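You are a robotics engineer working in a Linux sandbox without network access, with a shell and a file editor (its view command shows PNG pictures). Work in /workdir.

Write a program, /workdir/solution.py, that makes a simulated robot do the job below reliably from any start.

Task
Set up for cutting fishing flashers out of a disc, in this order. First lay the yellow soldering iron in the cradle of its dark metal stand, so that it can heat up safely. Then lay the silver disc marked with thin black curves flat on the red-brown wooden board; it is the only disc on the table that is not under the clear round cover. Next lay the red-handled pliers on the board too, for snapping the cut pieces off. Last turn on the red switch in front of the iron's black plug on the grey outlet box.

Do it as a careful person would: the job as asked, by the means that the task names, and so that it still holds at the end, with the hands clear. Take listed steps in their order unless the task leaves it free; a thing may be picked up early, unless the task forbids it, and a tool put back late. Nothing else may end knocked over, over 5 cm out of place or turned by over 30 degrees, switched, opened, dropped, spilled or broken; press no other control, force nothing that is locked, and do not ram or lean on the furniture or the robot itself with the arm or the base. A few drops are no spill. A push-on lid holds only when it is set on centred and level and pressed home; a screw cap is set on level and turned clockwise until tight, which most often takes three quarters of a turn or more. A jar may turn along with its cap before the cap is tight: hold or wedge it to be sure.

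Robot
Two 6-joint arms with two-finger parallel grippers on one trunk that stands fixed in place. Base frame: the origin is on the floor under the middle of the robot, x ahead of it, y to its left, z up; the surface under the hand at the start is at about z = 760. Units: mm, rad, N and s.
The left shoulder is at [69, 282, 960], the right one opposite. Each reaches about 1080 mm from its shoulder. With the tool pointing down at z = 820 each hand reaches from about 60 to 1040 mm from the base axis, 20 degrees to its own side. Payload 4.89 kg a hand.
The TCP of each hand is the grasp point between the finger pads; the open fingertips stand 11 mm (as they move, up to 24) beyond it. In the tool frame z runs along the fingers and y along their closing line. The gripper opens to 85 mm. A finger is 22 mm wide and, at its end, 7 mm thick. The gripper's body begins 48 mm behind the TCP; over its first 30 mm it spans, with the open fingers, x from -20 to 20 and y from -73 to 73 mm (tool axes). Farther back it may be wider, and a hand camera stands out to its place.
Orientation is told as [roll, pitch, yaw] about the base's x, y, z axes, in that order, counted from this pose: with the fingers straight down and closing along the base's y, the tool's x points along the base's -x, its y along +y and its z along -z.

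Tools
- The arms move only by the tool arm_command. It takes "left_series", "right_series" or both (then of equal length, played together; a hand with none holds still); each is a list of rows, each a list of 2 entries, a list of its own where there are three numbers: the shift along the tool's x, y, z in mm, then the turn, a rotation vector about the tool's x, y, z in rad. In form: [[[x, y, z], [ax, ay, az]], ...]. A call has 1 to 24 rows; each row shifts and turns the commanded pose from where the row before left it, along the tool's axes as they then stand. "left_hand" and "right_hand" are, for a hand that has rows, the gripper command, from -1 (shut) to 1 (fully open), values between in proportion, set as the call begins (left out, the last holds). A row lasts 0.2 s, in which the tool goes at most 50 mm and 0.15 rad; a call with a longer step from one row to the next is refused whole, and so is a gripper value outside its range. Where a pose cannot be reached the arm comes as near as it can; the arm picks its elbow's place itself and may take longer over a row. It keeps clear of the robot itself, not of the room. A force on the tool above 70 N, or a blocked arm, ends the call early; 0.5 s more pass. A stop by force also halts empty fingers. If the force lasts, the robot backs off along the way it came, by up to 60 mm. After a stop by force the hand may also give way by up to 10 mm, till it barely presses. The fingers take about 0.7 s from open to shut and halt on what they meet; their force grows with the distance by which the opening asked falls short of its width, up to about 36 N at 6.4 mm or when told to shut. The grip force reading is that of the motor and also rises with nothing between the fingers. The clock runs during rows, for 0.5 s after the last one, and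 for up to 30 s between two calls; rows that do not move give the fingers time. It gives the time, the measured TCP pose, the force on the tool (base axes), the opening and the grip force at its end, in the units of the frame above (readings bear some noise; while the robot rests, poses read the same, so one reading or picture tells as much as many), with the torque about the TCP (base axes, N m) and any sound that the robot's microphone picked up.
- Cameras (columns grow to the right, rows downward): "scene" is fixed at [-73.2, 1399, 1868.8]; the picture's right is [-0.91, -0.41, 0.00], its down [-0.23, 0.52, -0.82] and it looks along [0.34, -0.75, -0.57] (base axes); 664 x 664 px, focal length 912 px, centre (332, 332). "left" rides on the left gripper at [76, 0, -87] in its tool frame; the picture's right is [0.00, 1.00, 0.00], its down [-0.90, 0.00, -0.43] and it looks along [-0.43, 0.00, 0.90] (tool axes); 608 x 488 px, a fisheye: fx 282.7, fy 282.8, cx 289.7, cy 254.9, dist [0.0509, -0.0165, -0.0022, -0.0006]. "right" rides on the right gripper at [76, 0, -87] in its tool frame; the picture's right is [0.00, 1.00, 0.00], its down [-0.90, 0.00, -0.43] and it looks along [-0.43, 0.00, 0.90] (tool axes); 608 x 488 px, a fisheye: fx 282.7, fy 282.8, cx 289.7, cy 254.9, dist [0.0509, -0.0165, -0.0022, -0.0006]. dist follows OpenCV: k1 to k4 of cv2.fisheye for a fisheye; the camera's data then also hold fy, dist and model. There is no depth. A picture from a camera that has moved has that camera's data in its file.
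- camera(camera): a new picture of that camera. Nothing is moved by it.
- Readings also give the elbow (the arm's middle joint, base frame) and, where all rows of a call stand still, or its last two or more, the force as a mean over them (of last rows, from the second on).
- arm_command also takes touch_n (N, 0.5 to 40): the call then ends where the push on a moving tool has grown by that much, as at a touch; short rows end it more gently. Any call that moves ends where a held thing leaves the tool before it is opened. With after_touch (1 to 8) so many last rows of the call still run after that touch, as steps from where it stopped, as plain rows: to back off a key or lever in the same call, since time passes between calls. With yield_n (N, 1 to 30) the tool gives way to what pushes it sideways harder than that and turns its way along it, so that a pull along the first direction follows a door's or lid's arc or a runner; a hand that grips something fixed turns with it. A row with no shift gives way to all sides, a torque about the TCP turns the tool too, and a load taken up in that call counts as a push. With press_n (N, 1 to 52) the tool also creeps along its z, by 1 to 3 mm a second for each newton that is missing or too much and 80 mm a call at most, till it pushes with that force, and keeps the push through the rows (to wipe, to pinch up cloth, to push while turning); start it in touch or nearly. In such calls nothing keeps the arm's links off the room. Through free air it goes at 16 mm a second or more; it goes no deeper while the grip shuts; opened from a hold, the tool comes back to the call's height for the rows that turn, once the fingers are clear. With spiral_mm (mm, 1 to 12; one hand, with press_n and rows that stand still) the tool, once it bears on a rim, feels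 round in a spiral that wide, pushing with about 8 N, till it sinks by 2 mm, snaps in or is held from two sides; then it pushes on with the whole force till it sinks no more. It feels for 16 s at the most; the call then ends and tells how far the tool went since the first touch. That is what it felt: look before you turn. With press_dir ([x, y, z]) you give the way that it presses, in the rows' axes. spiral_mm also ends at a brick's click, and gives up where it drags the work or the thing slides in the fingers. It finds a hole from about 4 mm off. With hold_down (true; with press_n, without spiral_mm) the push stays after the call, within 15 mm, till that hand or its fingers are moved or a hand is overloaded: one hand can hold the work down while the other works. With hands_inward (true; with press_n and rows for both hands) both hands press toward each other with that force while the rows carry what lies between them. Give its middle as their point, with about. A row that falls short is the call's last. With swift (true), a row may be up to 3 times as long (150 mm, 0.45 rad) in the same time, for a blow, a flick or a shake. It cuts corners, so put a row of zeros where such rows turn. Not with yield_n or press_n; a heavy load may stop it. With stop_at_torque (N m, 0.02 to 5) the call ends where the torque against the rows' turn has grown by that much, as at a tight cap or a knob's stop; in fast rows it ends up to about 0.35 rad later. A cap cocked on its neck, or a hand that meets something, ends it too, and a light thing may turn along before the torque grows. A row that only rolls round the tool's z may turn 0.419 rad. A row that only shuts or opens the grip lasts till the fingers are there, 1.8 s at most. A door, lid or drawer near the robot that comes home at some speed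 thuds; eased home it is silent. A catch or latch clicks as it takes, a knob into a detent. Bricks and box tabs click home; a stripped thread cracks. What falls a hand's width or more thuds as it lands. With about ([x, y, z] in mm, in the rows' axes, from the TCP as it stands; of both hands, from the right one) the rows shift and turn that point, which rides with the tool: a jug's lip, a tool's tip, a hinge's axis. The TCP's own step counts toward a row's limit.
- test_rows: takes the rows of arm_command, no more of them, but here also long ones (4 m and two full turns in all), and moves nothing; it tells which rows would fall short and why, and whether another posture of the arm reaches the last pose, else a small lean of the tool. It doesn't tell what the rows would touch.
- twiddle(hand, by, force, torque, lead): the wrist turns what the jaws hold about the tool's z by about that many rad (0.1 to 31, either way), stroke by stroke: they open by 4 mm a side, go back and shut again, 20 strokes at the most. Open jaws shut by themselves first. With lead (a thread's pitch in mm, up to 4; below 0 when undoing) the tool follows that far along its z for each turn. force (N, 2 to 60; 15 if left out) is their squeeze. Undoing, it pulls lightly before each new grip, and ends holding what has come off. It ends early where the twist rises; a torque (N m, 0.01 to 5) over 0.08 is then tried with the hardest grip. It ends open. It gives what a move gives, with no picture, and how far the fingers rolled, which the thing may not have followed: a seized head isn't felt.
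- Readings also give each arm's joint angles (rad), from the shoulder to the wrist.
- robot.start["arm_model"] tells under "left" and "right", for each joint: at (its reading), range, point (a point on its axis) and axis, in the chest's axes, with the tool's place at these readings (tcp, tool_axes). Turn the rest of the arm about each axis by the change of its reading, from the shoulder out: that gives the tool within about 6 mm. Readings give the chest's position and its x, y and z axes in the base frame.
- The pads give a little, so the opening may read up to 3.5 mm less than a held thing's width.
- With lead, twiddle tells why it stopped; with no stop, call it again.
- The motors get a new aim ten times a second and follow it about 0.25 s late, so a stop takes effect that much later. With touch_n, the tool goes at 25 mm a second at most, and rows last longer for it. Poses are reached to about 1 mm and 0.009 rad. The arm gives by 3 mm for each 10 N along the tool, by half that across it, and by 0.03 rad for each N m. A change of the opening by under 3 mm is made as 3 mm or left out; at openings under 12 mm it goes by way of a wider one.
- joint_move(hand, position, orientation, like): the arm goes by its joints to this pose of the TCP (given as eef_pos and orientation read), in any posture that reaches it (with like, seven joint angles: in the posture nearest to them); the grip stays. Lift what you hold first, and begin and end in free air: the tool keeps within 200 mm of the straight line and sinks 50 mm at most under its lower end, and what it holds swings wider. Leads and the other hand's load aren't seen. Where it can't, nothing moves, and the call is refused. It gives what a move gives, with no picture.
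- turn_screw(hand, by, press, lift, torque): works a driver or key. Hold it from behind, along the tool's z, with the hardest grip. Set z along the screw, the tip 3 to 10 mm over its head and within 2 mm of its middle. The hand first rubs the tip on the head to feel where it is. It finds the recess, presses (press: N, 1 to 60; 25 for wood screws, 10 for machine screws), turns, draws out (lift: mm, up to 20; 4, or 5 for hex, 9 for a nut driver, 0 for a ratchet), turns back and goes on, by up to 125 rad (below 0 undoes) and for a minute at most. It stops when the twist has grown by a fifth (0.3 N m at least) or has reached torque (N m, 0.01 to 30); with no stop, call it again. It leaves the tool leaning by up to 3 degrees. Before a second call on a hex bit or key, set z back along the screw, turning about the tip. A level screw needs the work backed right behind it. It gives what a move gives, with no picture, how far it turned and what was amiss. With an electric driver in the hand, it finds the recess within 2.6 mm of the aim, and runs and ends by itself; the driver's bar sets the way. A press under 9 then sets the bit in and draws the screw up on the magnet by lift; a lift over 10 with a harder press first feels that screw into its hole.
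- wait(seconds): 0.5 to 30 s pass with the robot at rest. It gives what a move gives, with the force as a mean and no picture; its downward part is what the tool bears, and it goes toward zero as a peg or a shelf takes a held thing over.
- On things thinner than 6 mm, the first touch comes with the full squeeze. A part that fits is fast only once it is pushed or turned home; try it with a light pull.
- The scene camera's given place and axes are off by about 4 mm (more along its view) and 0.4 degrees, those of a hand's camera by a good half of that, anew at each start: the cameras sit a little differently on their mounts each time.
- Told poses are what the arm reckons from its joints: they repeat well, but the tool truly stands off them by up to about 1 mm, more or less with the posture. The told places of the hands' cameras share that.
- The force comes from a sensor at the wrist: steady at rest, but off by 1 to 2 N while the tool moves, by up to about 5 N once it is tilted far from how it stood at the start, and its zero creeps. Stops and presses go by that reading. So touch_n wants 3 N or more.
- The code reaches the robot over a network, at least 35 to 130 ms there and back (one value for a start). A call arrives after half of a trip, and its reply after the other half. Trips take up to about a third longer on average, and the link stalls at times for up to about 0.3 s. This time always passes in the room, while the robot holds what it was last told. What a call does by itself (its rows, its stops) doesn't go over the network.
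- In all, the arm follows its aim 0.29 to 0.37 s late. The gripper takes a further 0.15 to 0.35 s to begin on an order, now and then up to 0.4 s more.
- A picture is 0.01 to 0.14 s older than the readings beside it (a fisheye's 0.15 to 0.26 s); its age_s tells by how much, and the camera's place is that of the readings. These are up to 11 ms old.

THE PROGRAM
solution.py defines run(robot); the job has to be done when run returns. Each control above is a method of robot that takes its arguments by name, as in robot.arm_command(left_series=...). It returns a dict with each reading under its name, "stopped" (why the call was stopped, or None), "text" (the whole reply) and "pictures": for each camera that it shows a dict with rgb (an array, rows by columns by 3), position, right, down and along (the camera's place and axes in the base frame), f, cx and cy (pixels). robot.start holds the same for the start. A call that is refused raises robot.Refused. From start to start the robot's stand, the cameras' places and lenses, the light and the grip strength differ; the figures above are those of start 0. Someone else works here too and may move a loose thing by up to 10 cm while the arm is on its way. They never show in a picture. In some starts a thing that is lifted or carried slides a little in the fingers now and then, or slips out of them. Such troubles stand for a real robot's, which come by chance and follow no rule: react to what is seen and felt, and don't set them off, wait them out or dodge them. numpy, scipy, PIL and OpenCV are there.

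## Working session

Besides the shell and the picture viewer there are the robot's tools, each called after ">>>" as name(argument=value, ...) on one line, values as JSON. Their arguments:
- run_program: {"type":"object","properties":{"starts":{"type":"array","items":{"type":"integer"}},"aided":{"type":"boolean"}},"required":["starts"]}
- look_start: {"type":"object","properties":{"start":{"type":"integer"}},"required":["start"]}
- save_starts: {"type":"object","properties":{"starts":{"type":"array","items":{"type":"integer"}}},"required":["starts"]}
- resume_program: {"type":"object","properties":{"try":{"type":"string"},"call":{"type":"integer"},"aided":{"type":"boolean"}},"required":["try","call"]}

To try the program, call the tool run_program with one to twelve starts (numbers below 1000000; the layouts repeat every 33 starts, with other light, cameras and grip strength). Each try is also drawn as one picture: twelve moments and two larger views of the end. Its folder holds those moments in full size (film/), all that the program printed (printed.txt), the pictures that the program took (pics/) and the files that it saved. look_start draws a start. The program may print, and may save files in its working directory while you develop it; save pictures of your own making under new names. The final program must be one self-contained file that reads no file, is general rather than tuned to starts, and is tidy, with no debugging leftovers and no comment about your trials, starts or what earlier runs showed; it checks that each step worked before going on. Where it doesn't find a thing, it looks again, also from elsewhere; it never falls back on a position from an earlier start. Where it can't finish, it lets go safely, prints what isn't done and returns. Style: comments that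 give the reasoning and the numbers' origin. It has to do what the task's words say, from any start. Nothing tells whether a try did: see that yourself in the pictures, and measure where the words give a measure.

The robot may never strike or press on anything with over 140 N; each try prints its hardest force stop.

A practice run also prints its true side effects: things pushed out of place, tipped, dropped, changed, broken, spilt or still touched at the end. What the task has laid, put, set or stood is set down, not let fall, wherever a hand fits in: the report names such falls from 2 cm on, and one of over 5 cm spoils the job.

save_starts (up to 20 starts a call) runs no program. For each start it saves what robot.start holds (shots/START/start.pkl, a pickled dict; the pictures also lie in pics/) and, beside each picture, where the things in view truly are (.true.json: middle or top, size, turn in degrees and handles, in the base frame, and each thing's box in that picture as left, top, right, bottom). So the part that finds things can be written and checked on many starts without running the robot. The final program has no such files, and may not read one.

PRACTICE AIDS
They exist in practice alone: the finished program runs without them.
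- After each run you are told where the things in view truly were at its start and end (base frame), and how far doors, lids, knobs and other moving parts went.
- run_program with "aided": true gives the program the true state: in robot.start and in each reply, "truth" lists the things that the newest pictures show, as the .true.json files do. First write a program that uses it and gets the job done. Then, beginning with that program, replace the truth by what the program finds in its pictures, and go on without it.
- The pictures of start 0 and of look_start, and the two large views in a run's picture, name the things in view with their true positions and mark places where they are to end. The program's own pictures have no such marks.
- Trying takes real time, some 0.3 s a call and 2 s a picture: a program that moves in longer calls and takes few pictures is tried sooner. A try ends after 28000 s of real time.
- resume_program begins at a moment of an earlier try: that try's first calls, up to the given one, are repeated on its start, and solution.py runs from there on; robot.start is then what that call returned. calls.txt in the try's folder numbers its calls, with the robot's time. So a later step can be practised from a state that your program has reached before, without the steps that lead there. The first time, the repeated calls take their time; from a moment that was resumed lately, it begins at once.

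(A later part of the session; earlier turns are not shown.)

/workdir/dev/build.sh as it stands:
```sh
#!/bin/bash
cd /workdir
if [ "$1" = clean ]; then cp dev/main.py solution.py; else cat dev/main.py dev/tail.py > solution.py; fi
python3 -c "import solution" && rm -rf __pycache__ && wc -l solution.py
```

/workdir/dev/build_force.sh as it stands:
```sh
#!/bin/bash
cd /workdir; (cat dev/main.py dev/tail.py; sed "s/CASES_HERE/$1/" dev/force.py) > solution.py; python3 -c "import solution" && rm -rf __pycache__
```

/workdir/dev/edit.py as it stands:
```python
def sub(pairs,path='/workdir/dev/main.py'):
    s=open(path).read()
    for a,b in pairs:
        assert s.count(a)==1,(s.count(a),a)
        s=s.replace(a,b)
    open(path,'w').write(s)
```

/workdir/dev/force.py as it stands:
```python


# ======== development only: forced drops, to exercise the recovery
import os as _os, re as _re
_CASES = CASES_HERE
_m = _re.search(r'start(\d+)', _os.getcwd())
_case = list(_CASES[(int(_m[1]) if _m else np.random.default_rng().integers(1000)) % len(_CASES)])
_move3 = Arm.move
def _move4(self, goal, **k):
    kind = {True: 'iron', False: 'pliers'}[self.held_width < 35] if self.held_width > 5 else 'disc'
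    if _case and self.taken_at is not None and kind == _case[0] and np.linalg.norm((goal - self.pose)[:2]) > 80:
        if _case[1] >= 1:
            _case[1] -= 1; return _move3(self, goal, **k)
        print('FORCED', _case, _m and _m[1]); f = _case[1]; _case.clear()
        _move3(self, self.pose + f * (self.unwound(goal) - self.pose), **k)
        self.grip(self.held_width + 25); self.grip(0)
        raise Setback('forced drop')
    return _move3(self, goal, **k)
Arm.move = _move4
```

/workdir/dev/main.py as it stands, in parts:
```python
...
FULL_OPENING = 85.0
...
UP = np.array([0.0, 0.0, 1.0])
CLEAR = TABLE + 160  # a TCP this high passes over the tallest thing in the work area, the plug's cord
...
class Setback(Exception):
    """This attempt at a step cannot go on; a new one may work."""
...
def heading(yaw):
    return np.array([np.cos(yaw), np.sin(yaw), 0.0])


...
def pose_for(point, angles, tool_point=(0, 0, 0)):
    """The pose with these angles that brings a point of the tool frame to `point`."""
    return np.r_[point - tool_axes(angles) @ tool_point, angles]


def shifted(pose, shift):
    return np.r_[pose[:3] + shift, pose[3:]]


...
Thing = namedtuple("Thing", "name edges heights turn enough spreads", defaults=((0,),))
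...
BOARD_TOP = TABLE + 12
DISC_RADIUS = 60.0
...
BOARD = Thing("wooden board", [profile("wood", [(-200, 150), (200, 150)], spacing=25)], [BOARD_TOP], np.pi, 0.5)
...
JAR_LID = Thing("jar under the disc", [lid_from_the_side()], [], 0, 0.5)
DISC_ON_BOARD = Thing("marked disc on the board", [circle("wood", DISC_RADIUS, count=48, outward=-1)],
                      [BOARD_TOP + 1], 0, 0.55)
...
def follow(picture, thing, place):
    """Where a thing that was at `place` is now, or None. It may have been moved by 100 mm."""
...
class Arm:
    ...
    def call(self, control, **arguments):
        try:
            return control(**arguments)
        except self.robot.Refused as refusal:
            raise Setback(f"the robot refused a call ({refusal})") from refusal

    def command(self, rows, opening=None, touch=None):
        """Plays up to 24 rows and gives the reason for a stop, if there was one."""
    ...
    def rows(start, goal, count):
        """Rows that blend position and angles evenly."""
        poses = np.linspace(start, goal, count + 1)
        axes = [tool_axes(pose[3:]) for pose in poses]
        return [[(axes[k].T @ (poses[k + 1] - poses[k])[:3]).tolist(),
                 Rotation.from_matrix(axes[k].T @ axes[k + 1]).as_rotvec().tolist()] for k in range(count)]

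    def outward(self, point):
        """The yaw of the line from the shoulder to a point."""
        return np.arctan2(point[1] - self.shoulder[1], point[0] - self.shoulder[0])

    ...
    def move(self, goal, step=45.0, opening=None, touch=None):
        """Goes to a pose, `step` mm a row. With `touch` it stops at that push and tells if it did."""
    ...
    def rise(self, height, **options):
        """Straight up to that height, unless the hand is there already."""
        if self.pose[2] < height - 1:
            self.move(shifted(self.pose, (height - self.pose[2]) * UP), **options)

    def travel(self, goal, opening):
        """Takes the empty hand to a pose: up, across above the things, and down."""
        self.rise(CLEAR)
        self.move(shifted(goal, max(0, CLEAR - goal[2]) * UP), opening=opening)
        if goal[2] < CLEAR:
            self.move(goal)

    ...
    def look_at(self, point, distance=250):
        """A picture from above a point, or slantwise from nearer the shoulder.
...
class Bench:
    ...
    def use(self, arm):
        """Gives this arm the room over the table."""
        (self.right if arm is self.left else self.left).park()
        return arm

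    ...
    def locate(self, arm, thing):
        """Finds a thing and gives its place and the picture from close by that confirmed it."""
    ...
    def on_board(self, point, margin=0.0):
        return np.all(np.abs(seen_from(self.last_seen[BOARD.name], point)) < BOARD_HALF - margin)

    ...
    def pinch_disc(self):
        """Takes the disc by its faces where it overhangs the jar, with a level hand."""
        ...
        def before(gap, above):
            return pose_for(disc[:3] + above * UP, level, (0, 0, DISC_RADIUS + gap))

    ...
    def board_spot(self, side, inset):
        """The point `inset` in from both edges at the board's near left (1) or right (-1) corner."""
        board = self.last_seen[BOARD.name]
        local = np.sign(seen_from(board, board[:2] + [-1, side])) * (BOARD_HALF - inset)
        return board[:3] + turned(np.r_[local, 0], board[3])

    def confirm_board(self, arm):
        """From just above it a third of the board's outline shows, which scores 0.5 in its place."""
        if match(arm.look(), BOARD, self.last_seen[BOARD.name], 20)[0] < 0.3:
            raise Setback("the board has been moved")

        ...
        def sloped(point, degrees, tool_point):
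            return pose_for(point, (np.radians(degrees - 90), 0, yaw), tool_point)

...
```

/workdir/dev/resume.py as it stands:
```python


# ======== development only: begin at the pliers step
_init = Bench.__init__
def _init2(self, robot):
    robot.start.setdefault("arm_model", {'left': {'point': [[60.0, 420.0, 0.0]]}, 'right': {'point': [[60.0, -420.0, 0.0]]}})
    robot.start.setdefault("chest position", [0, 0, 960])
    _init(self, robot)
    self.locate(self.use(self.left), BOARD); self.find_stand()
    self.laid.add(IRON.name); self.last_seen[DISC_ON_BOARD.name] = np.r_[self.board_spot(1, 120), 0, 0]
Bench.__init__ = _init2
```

View /workdir/start0/pics/000_scene.png

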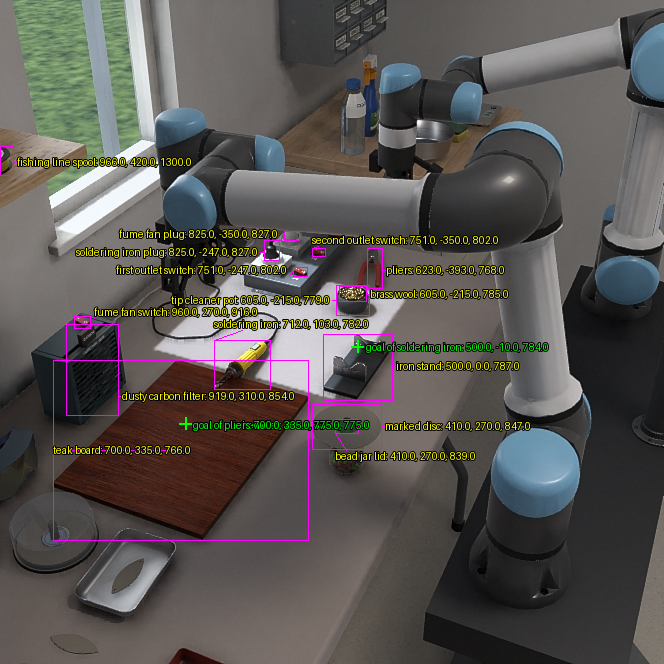

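```bash
cd /workdir && python3 - <<'E'
import sys; sys.path.insert(0,'dev')
from edit import sub
sub([
('''        soft = cv2.GaussianBlur(balanced, (0, 0), 1.2)
''','''        # The disc mirrors the ceiling: as bright as the table, but 5 % less blue.
        soft = cv2.GaussianBlur(balanced, (0, 0), 1.2)
        olive = np.log(soft[..., 1] / soft[..., 2]) / 0.04
'''),
('''            # The disc mirrors the ceiling: as bright as the table, but 5 % less blue.
            "olive": np.log(soft[..., 1] / soft[..., 2]) / 0.04,
''','''            "olive": olive,
            "silver": np.minimum(olive, 2) * (1 - reddish) - reddish,  # against both table and board
'''),
('''DISC_ON_BOARD = Thing("marked disc on the board", [circle("wood", DISC_RADIUS, count=48, outward=-1)],
                      [BOARD_TOP + 1], 0, 0.55)
''','''LAID_DISC = Thing("marked disc at the board", [circle("silver", DISC_RADIUS, count=48)], [BOARD_TOP + 1], 0, 0.55)
'''),
('''def circle(cue, radius, x=0.0, z=0.0, count=24, outward=1):''','''def circle(cue, radius, x=0.0, z=0.0, count=24):'''),
('''[x, 0, z], outward * normals)''','''[x, 0, z], normals)'''),
('''    def command(self, rows, opening=None, touch=None):
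        """Plays up to 24 rows and gives the reason for a stop, if there was one."""
        options = {self.side + "_series": rows}
        if opening is not None:
            options[self.side + "_hand"] = 2 * min(opening / FULL_OPENING, 1) - 1
        if touch:
            options["touch_n"] = touch
        reply = self.call(self.robot.arm_command, **options)
''','''    def command(self, rows, opening=None, touch=None, press=None):
        """Plays up to 24 rows and gives the reason for a stop, if there was one."""
        hand = None if opening is None else 2 * min(opening / FULL_OPENING, 1) - 1
        options = {self.side + "_series": rows, self.side + "_hand": hand, "touch_n": touch, "press_n": press}
        reply = self.call(self.robot.arm_command, **{key: value for key, value in options.items() if value is not None})
'''),
('''    def move(self, goal, step=45.0, opening=None, touch=None):
        """Goes to a pose, `step` mm a row. With `touch` it stops at that push and tells if it did."""
''','''    def move(self, goal, step=45.0, opening=None, touch=None, press=None):
        """Goes to a pose, `step` mm a row.

        With `touch` it stops at that push and tells if it did. With `press` it keeps that push on
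        what lies under the fingers.
        """
'''),
('''self.command(rows[:24], opening, touch), rows[24:]''','''self.command(rows[:24], opening, touch, press), rows[24:]'''),
('''        """Takes the disc by its faces where it overhangs the jar, with a level hand."""
''','''        """Lifts the disc by its faces where it overhangs the jar, with a level hand. Gives its place."""
'''),
('''        # Off the jar and away from it before the disc is tilted.
        arm.move(before(2, 25), step=8)
        arm.move(before(95, 30), step=20)
''','''        arm.move(before(2, 20), step=8)
        return disc
'''),
('''        self.locate(arm, BOARD)
        self.pinch_disc()
        yaw = -np.pi / 12
''','''        self.locate(arm, BOARD)
        spot = self.board_spot(1, 120)
        slipped = self.find_laid_disc()
        if slipped is not None:
            self.slide_disc(slipped, spot)
            return
        way = unit(spot - self.pinch_disc()[:3])
        yaw = -np.pi / 12
'''),
('''        # Like a spatula: the far rim goes down first. At 36 degrees the gripper's body clears the
        # board even with the lower fingertip just above it.
        far_rim, finger_corner = (0, 0, 2 * DISC_RADIUS + 2), (0, 21, 23)
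        spot = self.board_spot(1, 120)
        self.last_seen[DISC_ON_BOARD.name] = np.r_[spot, 0, 0]  # also where to look if it slips out
        arm.move(sloped(spot + DISC_RADIUS * forward + 30 * UP, 36, far_rim), step=22)
        self.confirm_board(arm)
        arm.move(sloped(spot + DISC_RADIUS * forward + 12 * UP, 36, far_rim), step=12)
        arm.move(sloped(spot + DISC_RADIUS * forward + 2 * UP, 36, far_rim), step=2, touch=4)
''','''        # Level until it is clear of the jar (radius 31), then low over the board, since a disc is
        # easily scratched by a fall. From 25 degrees on, the gripper's body stays above the far rim.
        far_rim, finger_corner = (0, 0, 2 * DISC_RADIUS + 2), (0, 21, 23)
        landing = spot + DISC_RADIUS * forward
        self.last_seen[LAID_DISC.name] = np.r_[spot - 50 * way, 0, 0]  # also where to look if it slips out
        arm.move(shifted(arm.pose, 100 * way), step=25)
        arm.move(sloped(landing - 100 * way + 10 * UP, 25, far_rim), step=25)
        arm.move(sloped(landing + 10 * UP, 25, far_rim), step=20)
        self.confirm_board(arm)
        # Like a spatula: the far rim goes down first. At 36 degrees the gripper's body clears the
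        # board even with the lower fingertip just above it.
        arm.move(sloped(landing + 6 * UP, 36, far_rim), step=20)
        arm.move(sloped(landing + 2 * UP, 36, far_rim), step=2, touch=4)
'''),
('''    def disc_on_board(self):
        expected = self.last_seen.get(DISC_ON_BOARD.name)
        if expected is None:
            return False
        disc = follow(self.use(self.left).look_at(expected), DISC_ON_BOARD, expected)
        if disc is None:
            return False
        self.last_seen[DISC_ON_BOARD.name] = disc
        return self.on_board(disc, DISC_RADIUS) and abs(disc[2] - BOARD_TOP) < 15
''','''    def slide_disc(self, disc, spot):
        """Draws a disc that overhangs the board onto it with a fingertip; it is too thin to grip there."""
        arm = self.left
        shift = np.r_[(spot - disc[:3])[:2], 0]
        # Pulled 15 mm inside its leading rim, it follows without swinging out.
        fingertip = np.r_[disc[:2], BOARD_TOP + 1] + (DISC_RADIUS - 15) * unit(shift)
        if not self.on_board(fingertip, 8):
            raise Setback("the disc lies beside the board")
        on_disc = pose_for(fingertip, (0, 0, arm.outward(fingertip)), (0, 0, 24))
        arm.travel(shifted(on_disc, 25 * UP), 0)
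        if not arm.move(shifted(on_disc, -6 * UP), step=2, touch=3):
            raise Setback("the disc was not felt")
        arm.move(shifted(arm.pose, shift), step=8, press=6)
        arm.rise(CLEAR, step=25)

    def find_laid_disc(self):
        """The disc's place on or at the board, or None; until it has been carried there, without looking."""
        if LAID_DISC.name not in self.last_seen:
            return None
        expected = self.last_seen[LAID_DISC.name]
        disc = follow(self.use(self.left).look_at(expected), LAID_DISC, expected)
        if disc is None or disc[2] > BOARD_TOP + 40:  # any higher, it is back on its jar
            return None
        self.last_seen[LAID_DISC.name] = disc
        return disc

    def disc_on_board(self):
        disc = self.find_laid_disc()
        return disc is not None and self.on_board(disc, DISC_RADIUS) and abs(disc[2] - BOARD_TOP) < 15
'''),
('''        disc = self.last_seen[DISC_ON_BOARD.name]
''','''        disc = self.last_seen[LAID_DISC.name]
'''),
('''def wrap(angle):''','''def unit(vector):
    """The level direction of a vector."""
    return heading(np.arctan2(vector[1], vector[0]))


def wrap(angle):'''),
('''    unit = np.array([1, 1, 2, 0.015, 0.01])[free]''','''    scale = np.array([1, 1, 2, 0.015, 0.01])[free]'''),
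('''change * unit
''','''change * scale
'''),
('''        place[free] += unit * minimize(cost, simplex[0], args=(gap,), method="Nelder-Mead",
                                       options''','''        place[free] += scale * minimize(cost, simplex[0], args=(gap,), method="Nelder-Mead",
                                        options'''),
])
E
sed -i 's/DISC_ON_BOARD/LAID_DISC/g' dev/resume.py
cat dev/main.py dev/tail.py dev/resume.py > solution.py; python3 -c "import solution"; rm -rf __pycache__
```

```text
(no output)
```

>>> resume_program(try="023_start94", call=52)

```text
start 94: the program ran to its end; ended at 245 s after 84 calls; force stops 0; side effects: none; picture: runs/024_start94/film.png
truly, at the start (base frame, mm): soldering iron middle [762.0, 153.0, 782.0], turned -90.0 degrees; iron stand cradle top [550.0, 40.0, 784.0], turned -90.0 degrees; marked disc middle [460.0, 320.0, 847.0], turned -90.0 degrees; teak board middle [750.0, 385.0, 766.0], turned -90.0 degrees; pliers middle [673.0, -343.0, 768.0], turned -72.0 degrees; first outlet switch middle [801.0, -197.0, 802.0], turned to -14.0 degrees (shut -14.0, open 14.0); bead jar lid middle [460.0, 320.0, 839.0], turned -90.0 degrees; bead jar middle [460.0, 320.0, 801.0], turned -90.0 degrees; brass wool middle [655.0, -165.0, 785.0], turned -70.0 degrees; iron stand middle [550.0, 50.0, 787.0], turned -90.0 degrees; tip cleaner pot middle [655.0, -165.0, 779.0], turned -70.0 degrees; dusty carbon filter middle [969.0, 360.0, 854.0], turned -90.0 degrees; second outlet switch middle [801.0, -300.0, 802.0], turned to -14.0 degrees (shut -14.0, open 14.0); soldering iron plug middle [875.0, -197.0, 827.0], turned -90.0 degrees; fume fan switch middle [1010.0, 320.0, 916.0], turned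 to -14.0 degrees (shut -14.0, open 14.0); fume fan middle [998.0, 360.0, 835.0], turned -90.0 degrees
truly, at the end (base frame, mm): soldering iron middle [551.0, 32.0, 801.0], turned -89.0 degrees; iron stand cradle top [550.0, 40.0, 784.0], turned -90.0 degrees; marked disc middle [701.0, 459.0, 773.0], turned -90.0 degrees; teak board middle [750.0, 385.0, 766.0], turned -90.0 degrees; pliers middle [701.0, 292.0, 780.0], turned -136.0 degrees; first outlet switch middle [803.0, -197.0, 802.0], turned to 14.0 degrees (shut -14.0, open 14.0); bead jar lid middle [460.0, 320.0, 839.0], turned -90.0 degrees; bead jar middle [460.0, 320.0, 801.0], turned -90.0 degrees; steel dish middle [665.0, 700.0, 771.0], turned -87.0 degrees; pierced flasher leaf middle [666.0, 700.0, 765.0], turned -85.0 degrees
truly, parts that move: first outlet switch turns from -14 (shut) to 14 (open) degrees: -14 at the start, -14 to 14 on the way, 14 at the end; second outlet switch turns from -14 (shut) to 14 (open) degrees: -14 at the start, -14 to -14 on the way, -14 at the end; fume fan switch turns from -14 (shut) to 14 (open) degrees: -14 at the start, -14 to -14 on the way, -14 at the end; third outlet switch turns from -14 (shut) to 14 (open) degrees: -14 at the start, -14 to -14 on the way, -14 at the end
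All done.
```

```bash
cd /workdir && grep -n -A22 "at the board" runs/024_start94/log.txt | head -50 | cut -c1-200; dev/build.sh
```

```text
23: 103.3   refine marked disc at the board [722.9 462.4 772.0 0.0deg] -> [724.6 457.8 780.0 0.0deg] s=-0.01
24: 103.3   search marked disc at the board 130 [629.6 435.4 773.9 0.0deg] s=0.97
25- 105.8 L move [ 704.4  385.1 1126.5] [  0.  -14.3  -3.1] {'opening': 85.0} err [-0.4 -0.8  0.3] F [-0.4 -1.6 -0.1] w 85.3 el 1.48  
26- 105.8 L PICTURE 7 w 85.3
27- 105.8   search wooden board 130 [752.5 382.9 772.0 90.1deg] s=0.92
28- 108.2 L move [685.6 435.4 936.9] [0. 0. 0.] {'opening': 85.0} err [-0.3 -0.3  0.2] F [-0.2 -0.7  0.1] w 85.3 el 1.65  
29- 108.2 L PICTURE 8 w 85.3
30: 108.2   refine marked disc at the board [629.6 435.4 773.9 0.0deg] -> [628.6 434.8 775.6 0.0deg] s=0.97
31- 110.3 L move [671.7 447.7 920. ] [0.  0.  2.6] {'opening': 0} err [-0.1  0.6  0.2] F [-0.4 -1.   0.3] w 0.0 el 1.71  
32- 111.8 L move [671.7 447.7 822. ] [0.  0.  2.6] {} err [ 1.  -0.2 -0.3] F [0.  0.  0.8] w 0.0 el 1.80  
33- 115.5 L move [671.7 447.7 791. ] [0.  0.  2.6] {'step': 2, 'touch': 3} err [-0.7 -0.1  6. ] F [-0.1 -0.5  0.6] w 0.0 el 1.81  stopped in row 16 (left hand): the force on the tool changed by as muc
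34- 119.0 L move [764.7 475.6 797. ] [0.  0.1 2.5] {'step': 8, 'press': 6} err [-0.5 -0.5 -0.2] F [-2.  -0.2  6.6] w 0.0 el 1.49  
35- 121.0 L move [764.2 475.1 920. ] [0.  0.2 2.5] {'step': 25} err [-0.6 -0.3 -1.6] F [-0.3 -0.2 -0.7] w 0.0 el 1.40  
36- 122.2 L move [763.6 474.8 920. ] [0.  0.1 2.5] {} err [ 0.3  0.3 -0.1] F [-0.7 -0.5 -0.6] w 0.0 el 1.39  
37- 123.8 L move [684.5 434.8 938.6] [0. 0. 0.] {'opening': 85.0} err [-0.  -0.3 -0.5] F [0.6 0.4 0. ] w 85.3 el 1.65  
38- 123.8 L PICTURE 9 w 85.3
39: 123.8   refine marked disc at the board [628.6 434.8 775.6 0.0deg] -> [630.3 435.7 767.0 0.0deg] s=0.17
40: 123.8   search marked disc at the board 130 [701.1 456.0 775.6 0.0deg] s=1.00
41- 126.0 L move [ 703.9  385.5 1126.5] [  0.  -14.3  -3.1] {'opening': 85.0} err [-0.5  0.1 -0. ] F [-0.4 -0.2 -0.3] w 85.3 el 1.48  
42- 126.0 L PICTURE 10 w 85.3
43- 126.0   search wooden board 130 [753.1 383.0 772.0 90.0deg] s=0.99
44- 128.8 L move [ 420.  480. 1050.] [0. 0. 0.] {'opening': 85.0} err [-0.3  0.2 -0.3] F [ 0.5 -0.4  0.2] w 85.3 el 2.10  
45- 131.5 R move [ 711.8 -270.  1129.8] [  0.  -11.5   0. ] {'opening': 85.0} err [-0.1 -0.5 -0.5] F [ 0.4 -0.5 -0.6] w 85.3 el 1.34  
46- 131.5 R PICTURE 11 w 85.3
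47- 133.4 R move [ 557.2 -270.  1099.6] [ 0.  11.5  0. ] {'opening': 85.0} err [ 0.5  0.7 -0. ] F [-0.1  0.3  0.1] w 85.3 el 1.49  
48- 133.4 R PICTURE 12 w 85.3
49- 133.4   search pliers 420 [680.5 -344.8 768.0 -72.2deg sp0.00] s=0.91
50- 133.4   search pliers 420 [679.1 -345.4 768.0 -71.6deg sp0.00] s=0.90
51- 161.5 R move [ 736.4 -344.8  931. ] [0. 0. 0.] {'opening': 85.0} err [-0.3 -0.5 -0.2] F [-0.1  0.6  0.2] w 85.3 el 1.47  
52- 161.5 R PICTURE 13 w 85.3
53- 161.5   search pliers 130 [680.1 -344.4 768.0 -71.9deg sp0.00] s=0.97
54- 161.5   refine pliers [680.1 -344.4 768.0 -71.9deg sp0.00] -> [680.1 -344.5 768.0 -71.9deg sp0.00] s=0.96
55- 167.6 R move [ 678.5 -339.6  920. ] [  0.  -17.2 468.1] {'opening': 80} err [ 0.4 -0.6 -0.4] F [-0.4  0.   0.6] w 80.5 el 1.61  
56- 168.9 R move [ 678.5 -339.6  854. ] [  0.  -17.2 468.1] {} err [-0.6  0.5 -0.2] F [-0.3  0.4  0.5] w 79.9 el 1.68  
57- 168.9 R PICTURE 14 w 79.9
58- 168.9   refine pliers [680.1 -344.5 768.0 -71.9deg sp0.00] -> [682.3 -339.8 768.0 -72.2deg sp0.01] s=0.98
59- 168.9   refine pliers [682.3 -339.8 768.0 -72.2deg sp0.01] -> [682.3 -339.9 768.0 -72.2deg sp0.01] s=0.98
60- 172.9 R move [ 680.8 -335.1  784. ] [  0.  -17.2 467.8] {'step': 5, 'touch': 4} err [ 0.4 -0.4  0.9] F [0.  0.3 0.2] w 79.9 el 1.72  
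61- 172.9 R PICTURE 15 w 79.9
62- 172.9   refine pliers [682.3 -339.9 768.0 -72.2deg sp0.01] -> [681.6 -337.3 768.0 -72.0deg sp0.01] s=0.98
--
86: 212.5   refine marked disc at the board [701.1 456.0 775.6 0.0deg] -> [702.7 456.4 775.9 0.0deg] s=1.00
87- 214.9 L move [ 420.  480. 1050.] [0. 0. 0.] {'opening': 85.0} err [ 0.5 -1.   0.1] F [ 0.3 -0.3 -0.4] w 85.3 el 2.09  
88- 214.9   search switch in front of the black plug 420 [799.6 -200.8 806.0 -0.0deg] s=0.78
89- 214.9   search switch in front of the black plug 420 [804.6 -202.1 806.0 169.3deg] s=0.51
90- 222.7 R move [ 808.7 -198.1  990.5] [  0.  -14.3  16.5] {'opening': 85.0} err [ 0.4 -1.1 -0.2] F [ 0.5 -0.2 -0.2] w 85.3 el 1.28  
91- 222.7 R PICTURE 20 w 85.3
92- 222.7   search switch in front of the black plug 130 [799.4 -200.4 806.0 -0.3deg] s=0.83
93- 225.2 R move [ 811.  -200.4  920. ] [  0.  -20.1  -0.3] {'opening': 0} err [-0.6 -0.3  0.2] F [ 0.6 -0.2 -0.7] w 0.0 el 1.43  
94- 226.6 R move [ 811.  -200.4  852.3] [  0.  -20.1  -0.3] {} err [ 0.9  0.4 -0.2] F [ 0.1 -0.2 -0.6] w 0.0 el 1.48  
972 solution.py
```

>>> run_program(starts=[95,96])

```text
start 95: the program ran to its end; ended at 349 s after 174 calls; force stops 0; side effects: none; picture: runs/025_start95/film.png
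truly, at the start (base frame, mm): soldering iron middle [712.0, 153.0, 782.0], turned -90.0 degrees; iron stand cradle top [500.0, 40.0, 784.0], turned -90.0 degrees; marked disc middle [410.0, 320.0, 847.0], turned -90.0 degrees; teak board middle [700.0, 385.0, 766.0], turned -90.0 degrees; pliers middle [623.0, -343.0, 768.0], turned -72.0 degrees; first outlet switch middle [751.0, -197.0, 802.0], turned to -14.0 degrees (shut -14.0, open 14.0); brass wool middle [605.0, -165.0, 785.0], turned -70.0 degrees; tip cleaner pot middle [605.0, -165.0, 779.0], turned -70.0 degrees; bead jar lid middle [410.0, 320.0, 839.0], turned -90.0 degrees; second outlet switch middle [751.0, -300.0, 802.0], turned to -14.0 degrees (shut -14.0, open 14.0); iron stand middle [500.0, 50.0, 787.0], turned -90.0 degrees; bead jar middle [410.0, 320.0, 801.0], turned -90.0 degrees; soldering iron plug middle [825.0, -197.0, 827.0], turned -90.0 degrees; fume fan plug middle [825.0, -300.0, 827.0], turned -90.0 degrees; third outlet switch middle [751.0, -403.0, 802.0], turned to -14.0 degrees (shut -14.0, open 14.0); fume fan switch middle [960.0, 320.0, 916.0], turned to -14.0 degrees (shut -14.0, open 14.0)
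truly, at the end (base frame, mm): soldering iron middle [500.0, 33.0, 801.0], turned -90.0 degrees; iron stand cradle top [500.0, 40.0, 784.0], turned -90.0 degrees; marked disc middle [659.0, 449.0, 773.0], turned -79.0 degrees; teak board middle [700.0, 385.0, 766.0], turned -90.0 degrees; pliers middle [649.0, 295.0, 780.0], turned -135.0 degrees; first outlet switch middle [753.0, -197.0, 802.0], turned to 14.0 degrees (shut -14.0, open 14.0); bead jar lid middle [410.0, 320.0, 839.0], turned -90.0 degrees; bead jar middle [410.0, 320.0, 801.0], turned -90.0 degrees; steel dish middle [615.0, 700.0, 771.0], turned -87.0 degrees; pierced flasher leaf middle [616.0, 700.0, 765.0], turned -85.0 degrees; third outlet switch middle [751.0, -403.0, 802.0], turned to -14.0 degrees (shut -14.0, open 14.0)
truly, parts that move: first outlet switch turns from -14 (shut) to 14 (open) degrees: -14 at the start, -14 to 14 on the way, 14 at the end; second outlet switch turns from -14 (shut) to 14 (open) degrees: -14 at the start, -14 to -14 on the way, -14 at the end; third outlet switch turns from -14 (shut) to 14 (open) degrees: -14 at the start, -14 to -14 on the way, -14 at the end; fume fan switch turns from -14 (shut) to 14 (open) degrees: -14 at the start, -14 to -14 on the way, -14 at the end; right tackle box latch turns from 0 (shut) to 80 (open) degrees: -0 at the start, -0 to -0 on the way, -0 at the end
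Setback while trying to lay the pliers on the board: it slipped out of the fingers.
All done.

start 96: the program ran to its end; ended at 247 s after 133 calls; force stops 0; side effects: none; picture: runs/025_start96/film.png
truly, at the start (base frame, mm): soldering iron middle [762.0, 103.0, 782.0], turned -90.0 degrees; iron stand cradle top [550.0, -10.0, 784.0], turned -90.0 degrees; marked disc middle [460.0, 270.0, 847.0], turned -90.0 degrees; teak board middle [750.0, 335.0, 766.0], turned -90.0 degrees; pliers middle [673.0, -393.0, 768.0], turned -72.0 degrees; first outlet switch middle [801.0, -247.0, 802.0], turned to -14.0 degrees (shut -14.0, open 14.0); brass wool middle [655.0, -215.0, 785.0], turned -70.0 degrees; tip cleaner pot middle [655.0, -215.0, 779.0], turned -70.0 degrees; bead jar lid middle [460.0, 270.0, 839.0], turned -90.0 degrees; bead jar middle [460.0, 270.0, 801.0], turned -90.0 degrees; second outlet switch middle [801.0, -350.0, 802.0], turned to -14.0 degrees (shut -14.0, open 14.0); iron stand middle [550.0, 0.0, 787.0], turned -90.0 degrees; soldering iron plug middle [875.0, -247.0, 827.0], turned -90.0 degrees; fume fan plug middle [875.0, -350.0, 827.0], turned -90.0 degrees; third outlet switch middle [801.0, -453.0, 802.0], turned to -14.0 degrees (shut -14.0, open 14.0); soldering iron cord middle [943.0, -112.0, 784.0]
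truly, at the end (base frame, mm): soldering iron middle [550.0, -22.0, 800.0], turned -90.0 degrees; iron stand cradle top [550.0, -10.0, 784.0], turned -90.0 degrees; marked disc middle [714.0, 406.0, 773.0], turned -75.0 degrees; teak board middle [750.0, 335.0, 766.0], turned -90.0 degrees; pliers middle [692.0, 237.0, 780.0], turned -135.0 degrees; first outlet switch middle [803.0, -247.0, 802.0], turned to 14.0 degrees (shut -14.0, open 14.0); bead jar lid middle [460.0, 270.0, 839.0], turned -90.0 degrees; bead jar middle [460.0, 270.0, 801.0], turned -90.0 degrees; steel dish middle [665.0, 650.0, 771.0], turned -87.0 degrees; pierced flasher leaf middle [666.0, 650.0, 765.0], turned -85.0 degrees; brass wool middle [655.0, -215.0, 785.0], turned -70.0 degrees; tip cleaner pot middle [655.0, -215.0, 779.0], turned -70.0 degrees
truly, parts that move: first outlet switch turns from -14 (shut) to 14 (open) degrees: -14 at the start, -14 to 14 on the way, 14 at the end; second outlet switch turns from -14 (shut) to 14 (open) degrees: -14 at the start, -14 to -14 on the way, -14 at the end; third outlet switch turns from -14 (shut) to 14 (open) degrees: -14 at the start, -14 to -14 on the way, -14 at the end; fume fan switch turns from -14 (shut) to 14 (open) degrees: -14 at the start, -14 to -14 on the way, -14 at the end
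Setback while trying to lay the iron in its stand: it slipped out of the fingers.
All done.
```

```bash
cd /workdir && python3 - <<'E'
import sys; sys.path.insert(0,'dev')
from edit import sub
sub([
('''        # Pulled 15 mm inside its leading rim, it follows without swinging out.
        fingertip = np.r_[disc[:2], BOARD_TOP + 1] + (DISC_RADIUS - 15) * unit(shift)
        if not self.on_board(fingertip, 8):
            raise Setback("the disc lies beside the board")
''','''        # Pulled ahead of its middle it follows without swinging out; the board has to bear the push.
        points = [np.r_[disc[:2], BOARD_TOP + 1] + ahead * unit(shift) for ahead in (20, 35, 50)]
        fingertip = next((point for point in points if self.on_board(point, 8)), None)
        if fingertip is None:
            raise Setback("the disc lies beside the board")
'''),
])
E
grep -h -A8 "grip 0 -> 1\.[0-9]" runs/025_start9[56]/log.txt | cut -c1-170; grep -h "match wooden" runs/025*/log.txt
dev/build_force.sh "[('disc',0.12),('disc',1.35),('disc',1.6),('disc',1.95),('disc',2.5)]"
```

```text
  76.5 L grip 0 -> 1.1 F [ 0.7  1.2 -0.5] 
  78.0 L move [441.2 373.5 866.8] [-90.   0. -30.] {'step': 8} err [-0.6  0.2 -0.1] F [ 0.2  0.9 -1.2] w 1.1 el 1.79  
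  79.9 L move [527.7 422.8 866.7] [-90.1  -0.1 -30. ] {'step': 25} err [ 0.2 -0.7 -0.4] F [-0.2  0.3 -0.6] w 1.1 el 1.45  
  82.8 L move [594.9 465.3 833.6] [-65.   0. -15.] {'step': 25} err [0.3 0.4 0.4] F [ 0.1  0.8 -0.7] w 1.1 el 1.55  
  84.7 L move [682.  514.4 833.6] [-65.   0. -15.] {'step': 20} err [ 0.2 -0.3  0. ] F [-0.2  0.4 -0.6] w 1.1 el 1.16  
  84.7 L PICTURE 14 w 1.1
  84.7   match wooden board 0.41
  86.6 L move [679.  503.  849.7] [-54.   0. -15.] {'step': 20} err [-0.7 -0.2  0.1] F [ 0.3  0.2 -0.3] w 1.1 el 1.31  
  87.9 L move [679.  503.  845.7] [-54.   0. -15.] {'step': 2, 'touch': 4} err [0.3 1.  0.4] F [0.6 0.5 0.8] w 1.5 el 1.31  
--
 102.8 L grip 0 -> 1.3 F [ 1.6 -1.2  3.5] 
 104.3 L move [487.8 320.2 868.7] [-90.   0. -30.] {'step': 8} err [-0.  -0.4 -0.3] F [ 1.9 -1.9  3.3] w 1.3 el 1.69  
 106.1 L move [575.  368.7 868.4] [-90.3   0.1 -30. ] {'step': 25} err [0.5 0.6 1.5] F [ 1.3 -2.7  3.7] w 1.3 el 1.33  
 108.8 L move [639.  410.1 833.6] [-65.   0. -15.] {'step': 25} err [ 0.2 -0.5 -0.6] F [ 0.8 -0.9  2.4] w 1.3 el 1.49  
 111.0 L move [726.2 459.  833.6] [-65.   0. -15.] {'step': 20} err [-0.1 -0.7  0.1] F [ 0.7 -0.5  2.5] w 1.3 el 1.09  
 111.0 L PICTURE 19 w 1.3
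 111.0   match wooden board 0.47
 113.0 L move [723.1 447.5 849.7] [-54.   0. -15.] {'step': 20} err [ 0.4  0.6 -0.7] F [ 0.4 -0.4  1.7] w 1.3 el 1.23  
 114.1 L move [723.1 447.5 845.7] [-54.   0. -15.] {'step': 2, 'touch': 4} err [-0.  -0.3  0.4] F [ 0.5 -0.3  1.6] w 1.3 el 1.23  
  84.7   match wooden board 0.41
 294.4   match wooden board 0.72
 111.0   match wooden board 0.47
 189.1   match wooden board 0.66
```

>>> run_program(starts=[0,1,2,3,4])

```text
start 0: the program ran to its end; ended at 257 s after 146 calls; force stops 0; side effects: none; picture: runs/026_start0/film.png
truly, at the start (base frame, mm): soldering iron middle [712.0, 103.0, 782.0], turned -90.0 degrees; iron stand cradle top [500.0, -10.0, 784.0], turned -90.0 degrees; marked disc middle [410.0, 270.0, 847.0], turned -90.0 degrees; teak board middle [700.0, 335.0, 766.0], turned -90.0 degrees; pliers middle [623.0, -393.0, 768.0], turned -72.0 degrees; first outlet switch middle [751.0, -247.0, 802.0], turned to -14.0 degrees (shut -14.0, open 14.0); brass wool middle [605.0, -215.0, 785.0], turned -70.0 degrees; tip cleaner pot middle [605.0, -215.0, 779.0], turned -70.0 degrees; iron stand middle [500.0, 0.0, 787.0], turned -90.0 degrees; second outlet switch middle [751.0, -350.0, 802.0], turned to -14.0 degrees (shut -14.0, open 14.0); fume fan switch middle [960.0, 270.0, 916.0], turned to -14.0 degrees (shut -14.0, open 14.0); bead jar lid middle [410.0, 270.0, 839.0], turned -90.0 degrees; dusty carbon filter middle [919.0, 310.0, 854.0], turned -90.0 degrees; soldering iron plug middle [825.0, -247.0, 827.0], turned -90.0 degrees; fishing line spool middle [966.0, 420.0, 1300.0], turned -71.0 degrees; fume fan plug middle [825.0, -350.0, 827.0], turned -90.0 degrees
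truly, at the end (base frame, mm): soldering iron middle [500.0, -15.0, 801.0], turned -90.0 degrees; iron stand cradle top [500.0, -10.0, 784.0], turned -90.0 degrees; marked disc middle [668.0, 409.0, 773.0], turned -75.0 degrees; teak board middle [700.0, 335.0, 766.0], turned -90.0 degrees; pliers middle [648.0, 247.0, 780.0], turned -136.0 degrees; bead jar lid middle [410.0, 270.0, 839.0], turned -90.0 degrees; bead jar middle [410.0, 270.0, 801.0], turned -90.0 degrees; steel dish middle [615.0, 650.0, 771.0], turned -87.0 degrees; pierced flasher leaf middle [616.0, 650.0, 765.0], turned -85.0 degrees; third outlet switch middle [751.0, -453.0, 802.0], turned to -14.0 degrees (shut -14.0, open 14.0); brass wool middle [606.0, -215.0, 785.0], turned -71.0 degrees; tip cleaner pot middle [605.0, -215.0, 779.0], turned -70.0 degrees; red scrap tray middle [420.0, 800.0, 771.0], turned -90.0 degrees; second outlet switch middle [751.0, -350.0, 802.0], turned to -14.0 degrees (shut -14.0, open 14.0)
truly, parts that move: first outlet switch turns from -14 (shut) to 14 (open) degrees: -14 at the start, -14 to 14 on the way, 14 at the end; second outlet switch turns from -14 (shut) to 14 (open) degrees: -14 at the start, -14 to -14 on the way, -14 at the end; fume fan switch turns from -14 (shut) to 14 (open) degrees: -14 at the start, -14 to -14 on the way, -14 at the end; third outlet switch turns from -14 (shut) to 14 (open) degrees: -14 at the start, -14 to -14 on the way, -14 at the end
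FORCED ['disc', 0.12] 0
Setback while trying to lay the disc on the board: forced drop.
All done.

start 1: the program ran to its end; ended at 263 s after 147 calls; force stops 0; side effects: none; picture: runs/026_start1/film.png
truly, at the start (base frame, mm): soldering iron middle [662.0, 103.0, 782.0], turned -90.0 degrees; iron stand cradle top [450.0, -10.0, 784.0], turned -90.0 degrees; marked disc middle [360.0, 270.0, 847.0], turned -90.0 degrees; teak board middle [650.0, 335.0, 766.0], turned -90.0 degrees; pliers middle [573.0, -393.0, 768.0], turned -72.0 degrees; first outlet switch middle [701.0, -247.0, 802.0], turned to -14.0 degrees (shut -14.0, open 14.0); brass wool middle [555.0, -215.0, 785.0], turned -70.0 degrees; tip cleaner pot middle [555.0, -215.0, 779.0], turned -70.0 degrees; bead jar lid middle [360.0, 270.0, 839.0], turned -90.0 degrees; second outlet switch middle [701.0, -350.0, 802.0], turned to -14.0 degrees (shut -14.0, open 14.0); soldering iron plug middle [775.0, -247.0, 827.0], turned -90.0 degrees; fume fan plug middle [775.0, -350.0, 827.0], turned -90.0 degrees; bead jar middle [360.0, 270.0, 801.0], turned -90.0 degrees; third outlet switch middle [701.0, -453.0, 802.0], turned to -14.0 degrees (shut -14.0, open 14.0); iron stand middle [450.0, 0.0, 787.0], turned -90.0 degrees; dusty carbon filter middle [869.0, 310.0, 854.0], turned -90.0 degrees
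truly, at the end (base frame, mm): soldering iron middle [450.0, -17.0, 801.0], turned -90.0 degrees; iron stand cradle top [450.0, -10.0, 784.0], turned -90.0 degrees; marked disc middle [618.0, 406.0, 773.0], turned -75.0 degrees; teak board middle [650.0, 335.0, 766.0], turned -90.0 degrees; pliers middle [596.0, 240.0, 780.0], turned -135.0 degrees; first outlet switch middle [703.0, -247.0, 802.0], turned to 14.0 degrees (shut -14.0, open 14.0); bead jar lid middle [360.0, 270.0, 839.0], turned -90.0 degrees; bead jar middle [360.0, 270.0, 801.0], turned -90.0 degrees; steel dish middle [565.0, 650.0, 771.0], turned -87.0 degrees; pierced flasher leaf middle [566.0, 650.0, 765.0], turned -85.0 degrees; third outlet switch middle [701.0, -453.0, 802.0], turned to -14.0 degrees (shut -14.0, open 14.0); second outlet switch middle [701.0, -350.0, 802.0], turned to -14.0 degrees (shut -14.0, open 14.0); brass wool middle [556.0, -215.0, 785.0], turned -71.0 degrees; tip cleaner pot middle [555.0, -215.0, 779.0], turned -70.0 degrees; spindle cover middle [715.0, 635.0, 788.0], turned -90.0 degrees; red scrap tray middle [370.0, 800.0, 771.0], turned -90.0 degrees
truly, parts that move: first outlet switch turns from -14 (shut) to 14 (open) degrees: -14 at the start, -14 to 14 on the way, 14 at the end; second outlet switch turns from -14 (shut) to 14 (open) degrees: -14 at the start, -14 to -14 on the way, -14 at the end; third outlet switch turns from -14 (shut) to 14 (open) degrees: -14 at the start, -14 to -14 on the way, -14 at the end; fume fan switch turns from -14 (shut) to 14 (open) degrees: -14 at the start, -14 to -14 on the way, -14 at the end
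FORCED ['disc', 0.3500000000000001] 1
Setback while trying to lay the disc on the board: forced drop.
All done.

start 2: the program ran to its end; ended at 391 s after 196 calls; force stops 0; side effects: none; picture: runs/026_start2/film.png
truly, at the start (base frame, mm): soldering iron middle [762.0, 3.0, 782.0], turned -90.0 degrees; iron stand cradle top [550.0, -110.0, 784.0], turned -90.0 degrees; marked disc middle [460.0, 170.0, 847.0], turned -90.0 degrees; teak board middle [750.0, 235.0, 766.0], turned -90.0 degrees; pliers middle [673.0, -493.0, 768.0], turned -72.0 degrees; first outlet switch middle [801.0, -347.0, 802.0], turned to -14.0 degrees (shut -14.0, open 14.0); bead jar lid middle [460.0, 170.0, 839.0], turned -90.0 degrees; bead jar middle [460.0, 170.0, 801.0], turned -90.0 degrees; brass wool middle [655.0, -315.0, 785.0], turned -70.0 degrees; second outlet switch middle [801.0, -450.0, 802.0], turned to -14.0 degrees (shut -14.0, open 14.0); tip cleaner pot middle [655.0, -315.0, 779.0], turned -70.0 degrees; soldering iron plug middle [875.0, -347.0, 827.0], turned -90.0 degrees; fume fan plug middle [875.0, -450.0, 827.0], turned -90.0 degrees; third outlet switch middle [801.0, -553.0, 802.0], turned to -14.0 degrees (shut -14.0, open 14.0); iron stand middle [550.0, -100.0, 787.0], turned -90.0 degrees; soldering iron cord middle [943.0, -212.0, 784.0]
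truly, at the end (base frame, mm): soldering iron middle [550.0, -121.0, 800.0], turned -90.0 degrees; iron stand cradle top [550.0, -110.0, 784.0], turned -90.0 degrees; marked disc middle [716.0, 307.0, 773.0], turned -75.0 degrees; teak board middle [750.0, 235.0, 766.0], turned -90.0 degrees; pliers middle [698.0, 145.0, 780.0], turned -136.0 degrees; first outlet switch middle [803.0, -347.0, 802.0], turned to 14.0 degrees (shut -14.0, open 14.0); bead jar lid middle [460.0, 170.0, 839.0], turned -90.0 degrees; steel dish middle [665.0, 550.0, 771.0], turned -87.0 degrees; pierced flasher leaf middle [666.0, 550.0, 765.0], turned -85.0 degrees; brass wool middle [655.0, -315.0, 785.0], turned -70.0 degrees; tip cleaner pot middle [655.0, -315.0, 779.0], turned -70.0 degrees; bead jar middle [460.0, 170.0, 801.0], turned -90.0 degrees; rough flasher leaf middle [665.0, 684.0, 761.0], turned -70.0 degrees
truly, parts that move: first outlet switch turns from -14 (shut) to 14 (open) degrees: -14 at the start, -14 to 14 on the way, 14 at the end; second outlet switch turns from -14 (shut) to 14 (open) degrees: -14 at the start, -14 to -14 on the way, -14 at the end; third outlet switch turns from -14 (shut) to 14 (open) degrees: -14 at the start, -14 to -14 on the way, -14 at the end; fume fan switch turns from -14 (shut) to 14 (open) degrees: -14 at the start, -14 to -14 on the way, -14 at the end
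Setback while trying to lay the iron in its stand: it slipped out of the fingers.
FORCED ['disc', 0.6000000000000001] 2
Setback while trying to lay the disc on the board: forced drop.
Setback while trying to lay the pliers on the board: it slipped out of the fingers.
All done.

start 3: the program ran to its end; ended at 294 s after 166 calls; force stops 0; side effects: none; picture: runs/026_start3/film.png
truly, at the start (base frame, mm): soldering iron middle [812.0, 53.0, 782.0], turned -90.0 degrees; iron stand cradle top [600.0, -60.0, 784.0], turned -90.0 degrees; marked disc middle [510.0, 220.0, 847.0], turned -90.0 degrees; teak board middle [800.0, 285.0, 766.0], turned -90.0 degrees; pliers middle [723.0, -443.0, 768.0], turned -72.0 degrees; first outlet switch middle [851.0, -297.0, 802.0], turned to -14.0 degrees (shut -14.0, open 14.0); bead jar lid middle [510.0, 220.0, 839.0], turned -90.0 degrees; bead jar middle [510.0, 220.0, 801.0], turned -90.0 degrees; brass wool middle [705.0, -265.0, 785.0], turned -70.0 degrees; tip cleaner pot middle [705.0, -265.0, 779.0], turned -70.0 degrees; second outlet switch middle [851.0, -400.0, 802.0], turned to -14.0 degrees (shut -14.0, open 14.0); soldering iron plug middle [925.0, -297.0, 827.0], turned -90.0 degrees; fume fan plug middle [925.0, -400.0, 827.0], turned -90.0 degrees; third outlet switch middle [851.0, -503.0, 802.0], turned to -14.0 degrees (shut -14.0, open 14.0); iron stand middle [600.0, -50.0, 787.0], turned -90.0 degrees
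truly, at the end (base frame, mm): soldering iron middle [600.0, -66.0, 801.0], turned -90.0 degrees; iron stand cradle top [600.0, -60.0, 784.0], turned -90.0 degrees; marked disc middle [756.0, 346.0, 773.0], turned -79.0 degrees; teak board middle [800.0, 285.0, 766.0], turned -90.0 degrees; pliers middle [744.0, 193.0, 780.0], turned -136.0 degrees; first outlet switch middle [853.0, -297.0, 802.0], turned to 14.0 degrees (shut -14.0, open 14.0); bead jar lid middle [510.0, 220.0, 839.0], turned -90.0 degrees; bead jar middle [510.0, 220.0, 801.0], turned -90.0 degrees; steel dish middle [715.0, 600.0, 771.0], turned -87.0 degrees; pierced flasher leaf middle [716.0, 600.0, 765.0], turned -85.0 degrees; brass wool middle [705.0, -265.0, 785.0], turned -70.0 degrees
truly, parts that move: first outlet switch turns from -14 (shut) to 14 (open) degrees: -14 at the start, -14 to 14 on the way, 14 at the end; second outlet switch turns from -14 (shut) to 14 (open) degrees: -14 at the start, -14 to -14 on the way, -14 at the end; third outlet switch turns from -14 (shut) to 14 (open) degrees: -14 at the start, -14 to -14 on the way, -14 at the end; fume fan switch turns from -14 (shut) to 14 (open) degrees: -14 at the start, -14 to -14 on the way, -14 at the end
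Setback while trying to lay the iron in its stand: it slipped out of the fingers.
FORCED ['disc', 0.95] 3
Setback while trying to lay the disc on the board: forced drop.
All done.

start 4: the program ran to its end; ended at 212 s after 113 calls; force stops 0; side effects: none; picture: runs/026_start4/film.png
truly, at the start (base frame, mm): soldering iron middle [762.0, 53.0, 782.0], turned -90.0 degrees; iron stand cradle top [550.0, -60.0, 784.0], turned -90.0 degrees; marked disc middle [460.0, 220.0, 847.0], turned -90.0 degrees; teak board middle [750.0, 285.0, 766.0], turned -90.0 degrees; pliers middle [673.0, -443.0, 768.0], turned -72.0 degrees; first outlet switch middle [801.0, -297.0, 802.0], turned to -14.0 degrees (shut -14.0, open 14.0); brass wool middle [655.0, -265.0, 785.0], turned -70.0 degrees; tip cleaner pot middle [655.0, -265.0, 779.0], turned -70.0 degrees; bead jar lid middle [460.0, 220.0, 839.0], turned -90.0 degrees; second outlet switch middle [801.0, -400.0, 802.0], turned to -14.0 degrees (shut -14.0, open 14.0); bead jar middle [460.0, 220.0, 801.0], turned -90.0 degrees; soldering iron plug middle [875.0, -297.0, 827.0], turned -90.0 degrees; fume fan plug middle [875.0, -400.0, 827.0], turned -90.0 degrees; third outlet switch middle [801.0, -503.0, 802.0], turned to -14.0 degrees (shut -14.0, open 14.0); iron stand middle [550.0, -50.0, 787.0], turned -90.0 degrees; dusty carbon filter middle [969.0, 260.0, 854.0], turned -90.0 degrees
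truly, at the end (base frame, mm): soldering iron middle [550.0, -68.0, 801.0], turned -90.0 degrees; iron stand cradle top [550.0, -60.0, 784.0], turned -90.0 degrees; marked disc middle [717.0, 356.0, 773.0], turned -75.0 degrees; teak board middle [750.0, 285.0, 766.0], turned -90.0 degrees; pliers middle [700.0, 192.0, 780.0], turned -135.0 degrees; first outlet switch middle [803.0, -297.0, 802.0], turned to 14.0 degrees (shut -14.0, open 14.0); bead jar lid middle [460.0, 220.0, 839.0], turned -90.0 degrees; bead jar middle [460.0, 220.0, 801.0], turned -90.0 degrees; steel dish middle [665.0, 600.0, 771.0], turned -87.0 degrees; pierced flasher leaf middle [666.0, 600.0, 765.0], turned -85.0 degrees; red scrap tray middle [470.0, 750.0, 771.0], turned -90.0 degrees; brass wool middle [655.0, -265.0, 785.0], turned -70.0 degrees; tip cleaner pot middle [655.0, -265.0, 779.0], turned -70.0 degrees
truly, parts that move: first outlet switch turns from -14 (shut) to 14 (open) degrees: -14 at the start, -14 to 14 on the way, 14 at the end; second outlet switch turns from -14 (shut) to 14 (open) degrees: -14 at the start, -14 to -14 on the way, -14 at the end; third outlet switch turns from -14 (shut) to 14 (open) degrees: -14 at the start, -14 to -14 on the way, -14 at the end; fume fan switch turns from -14 (shut) to 14 (open) degrees: -14 at the start, -14 to -14 on the way, -14 at the end; right tackle box latch turns from 0 (shut) to 80 (open) degrees: -0 at the start, -0 to -0 on the way, -0 at the end
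All done.
```

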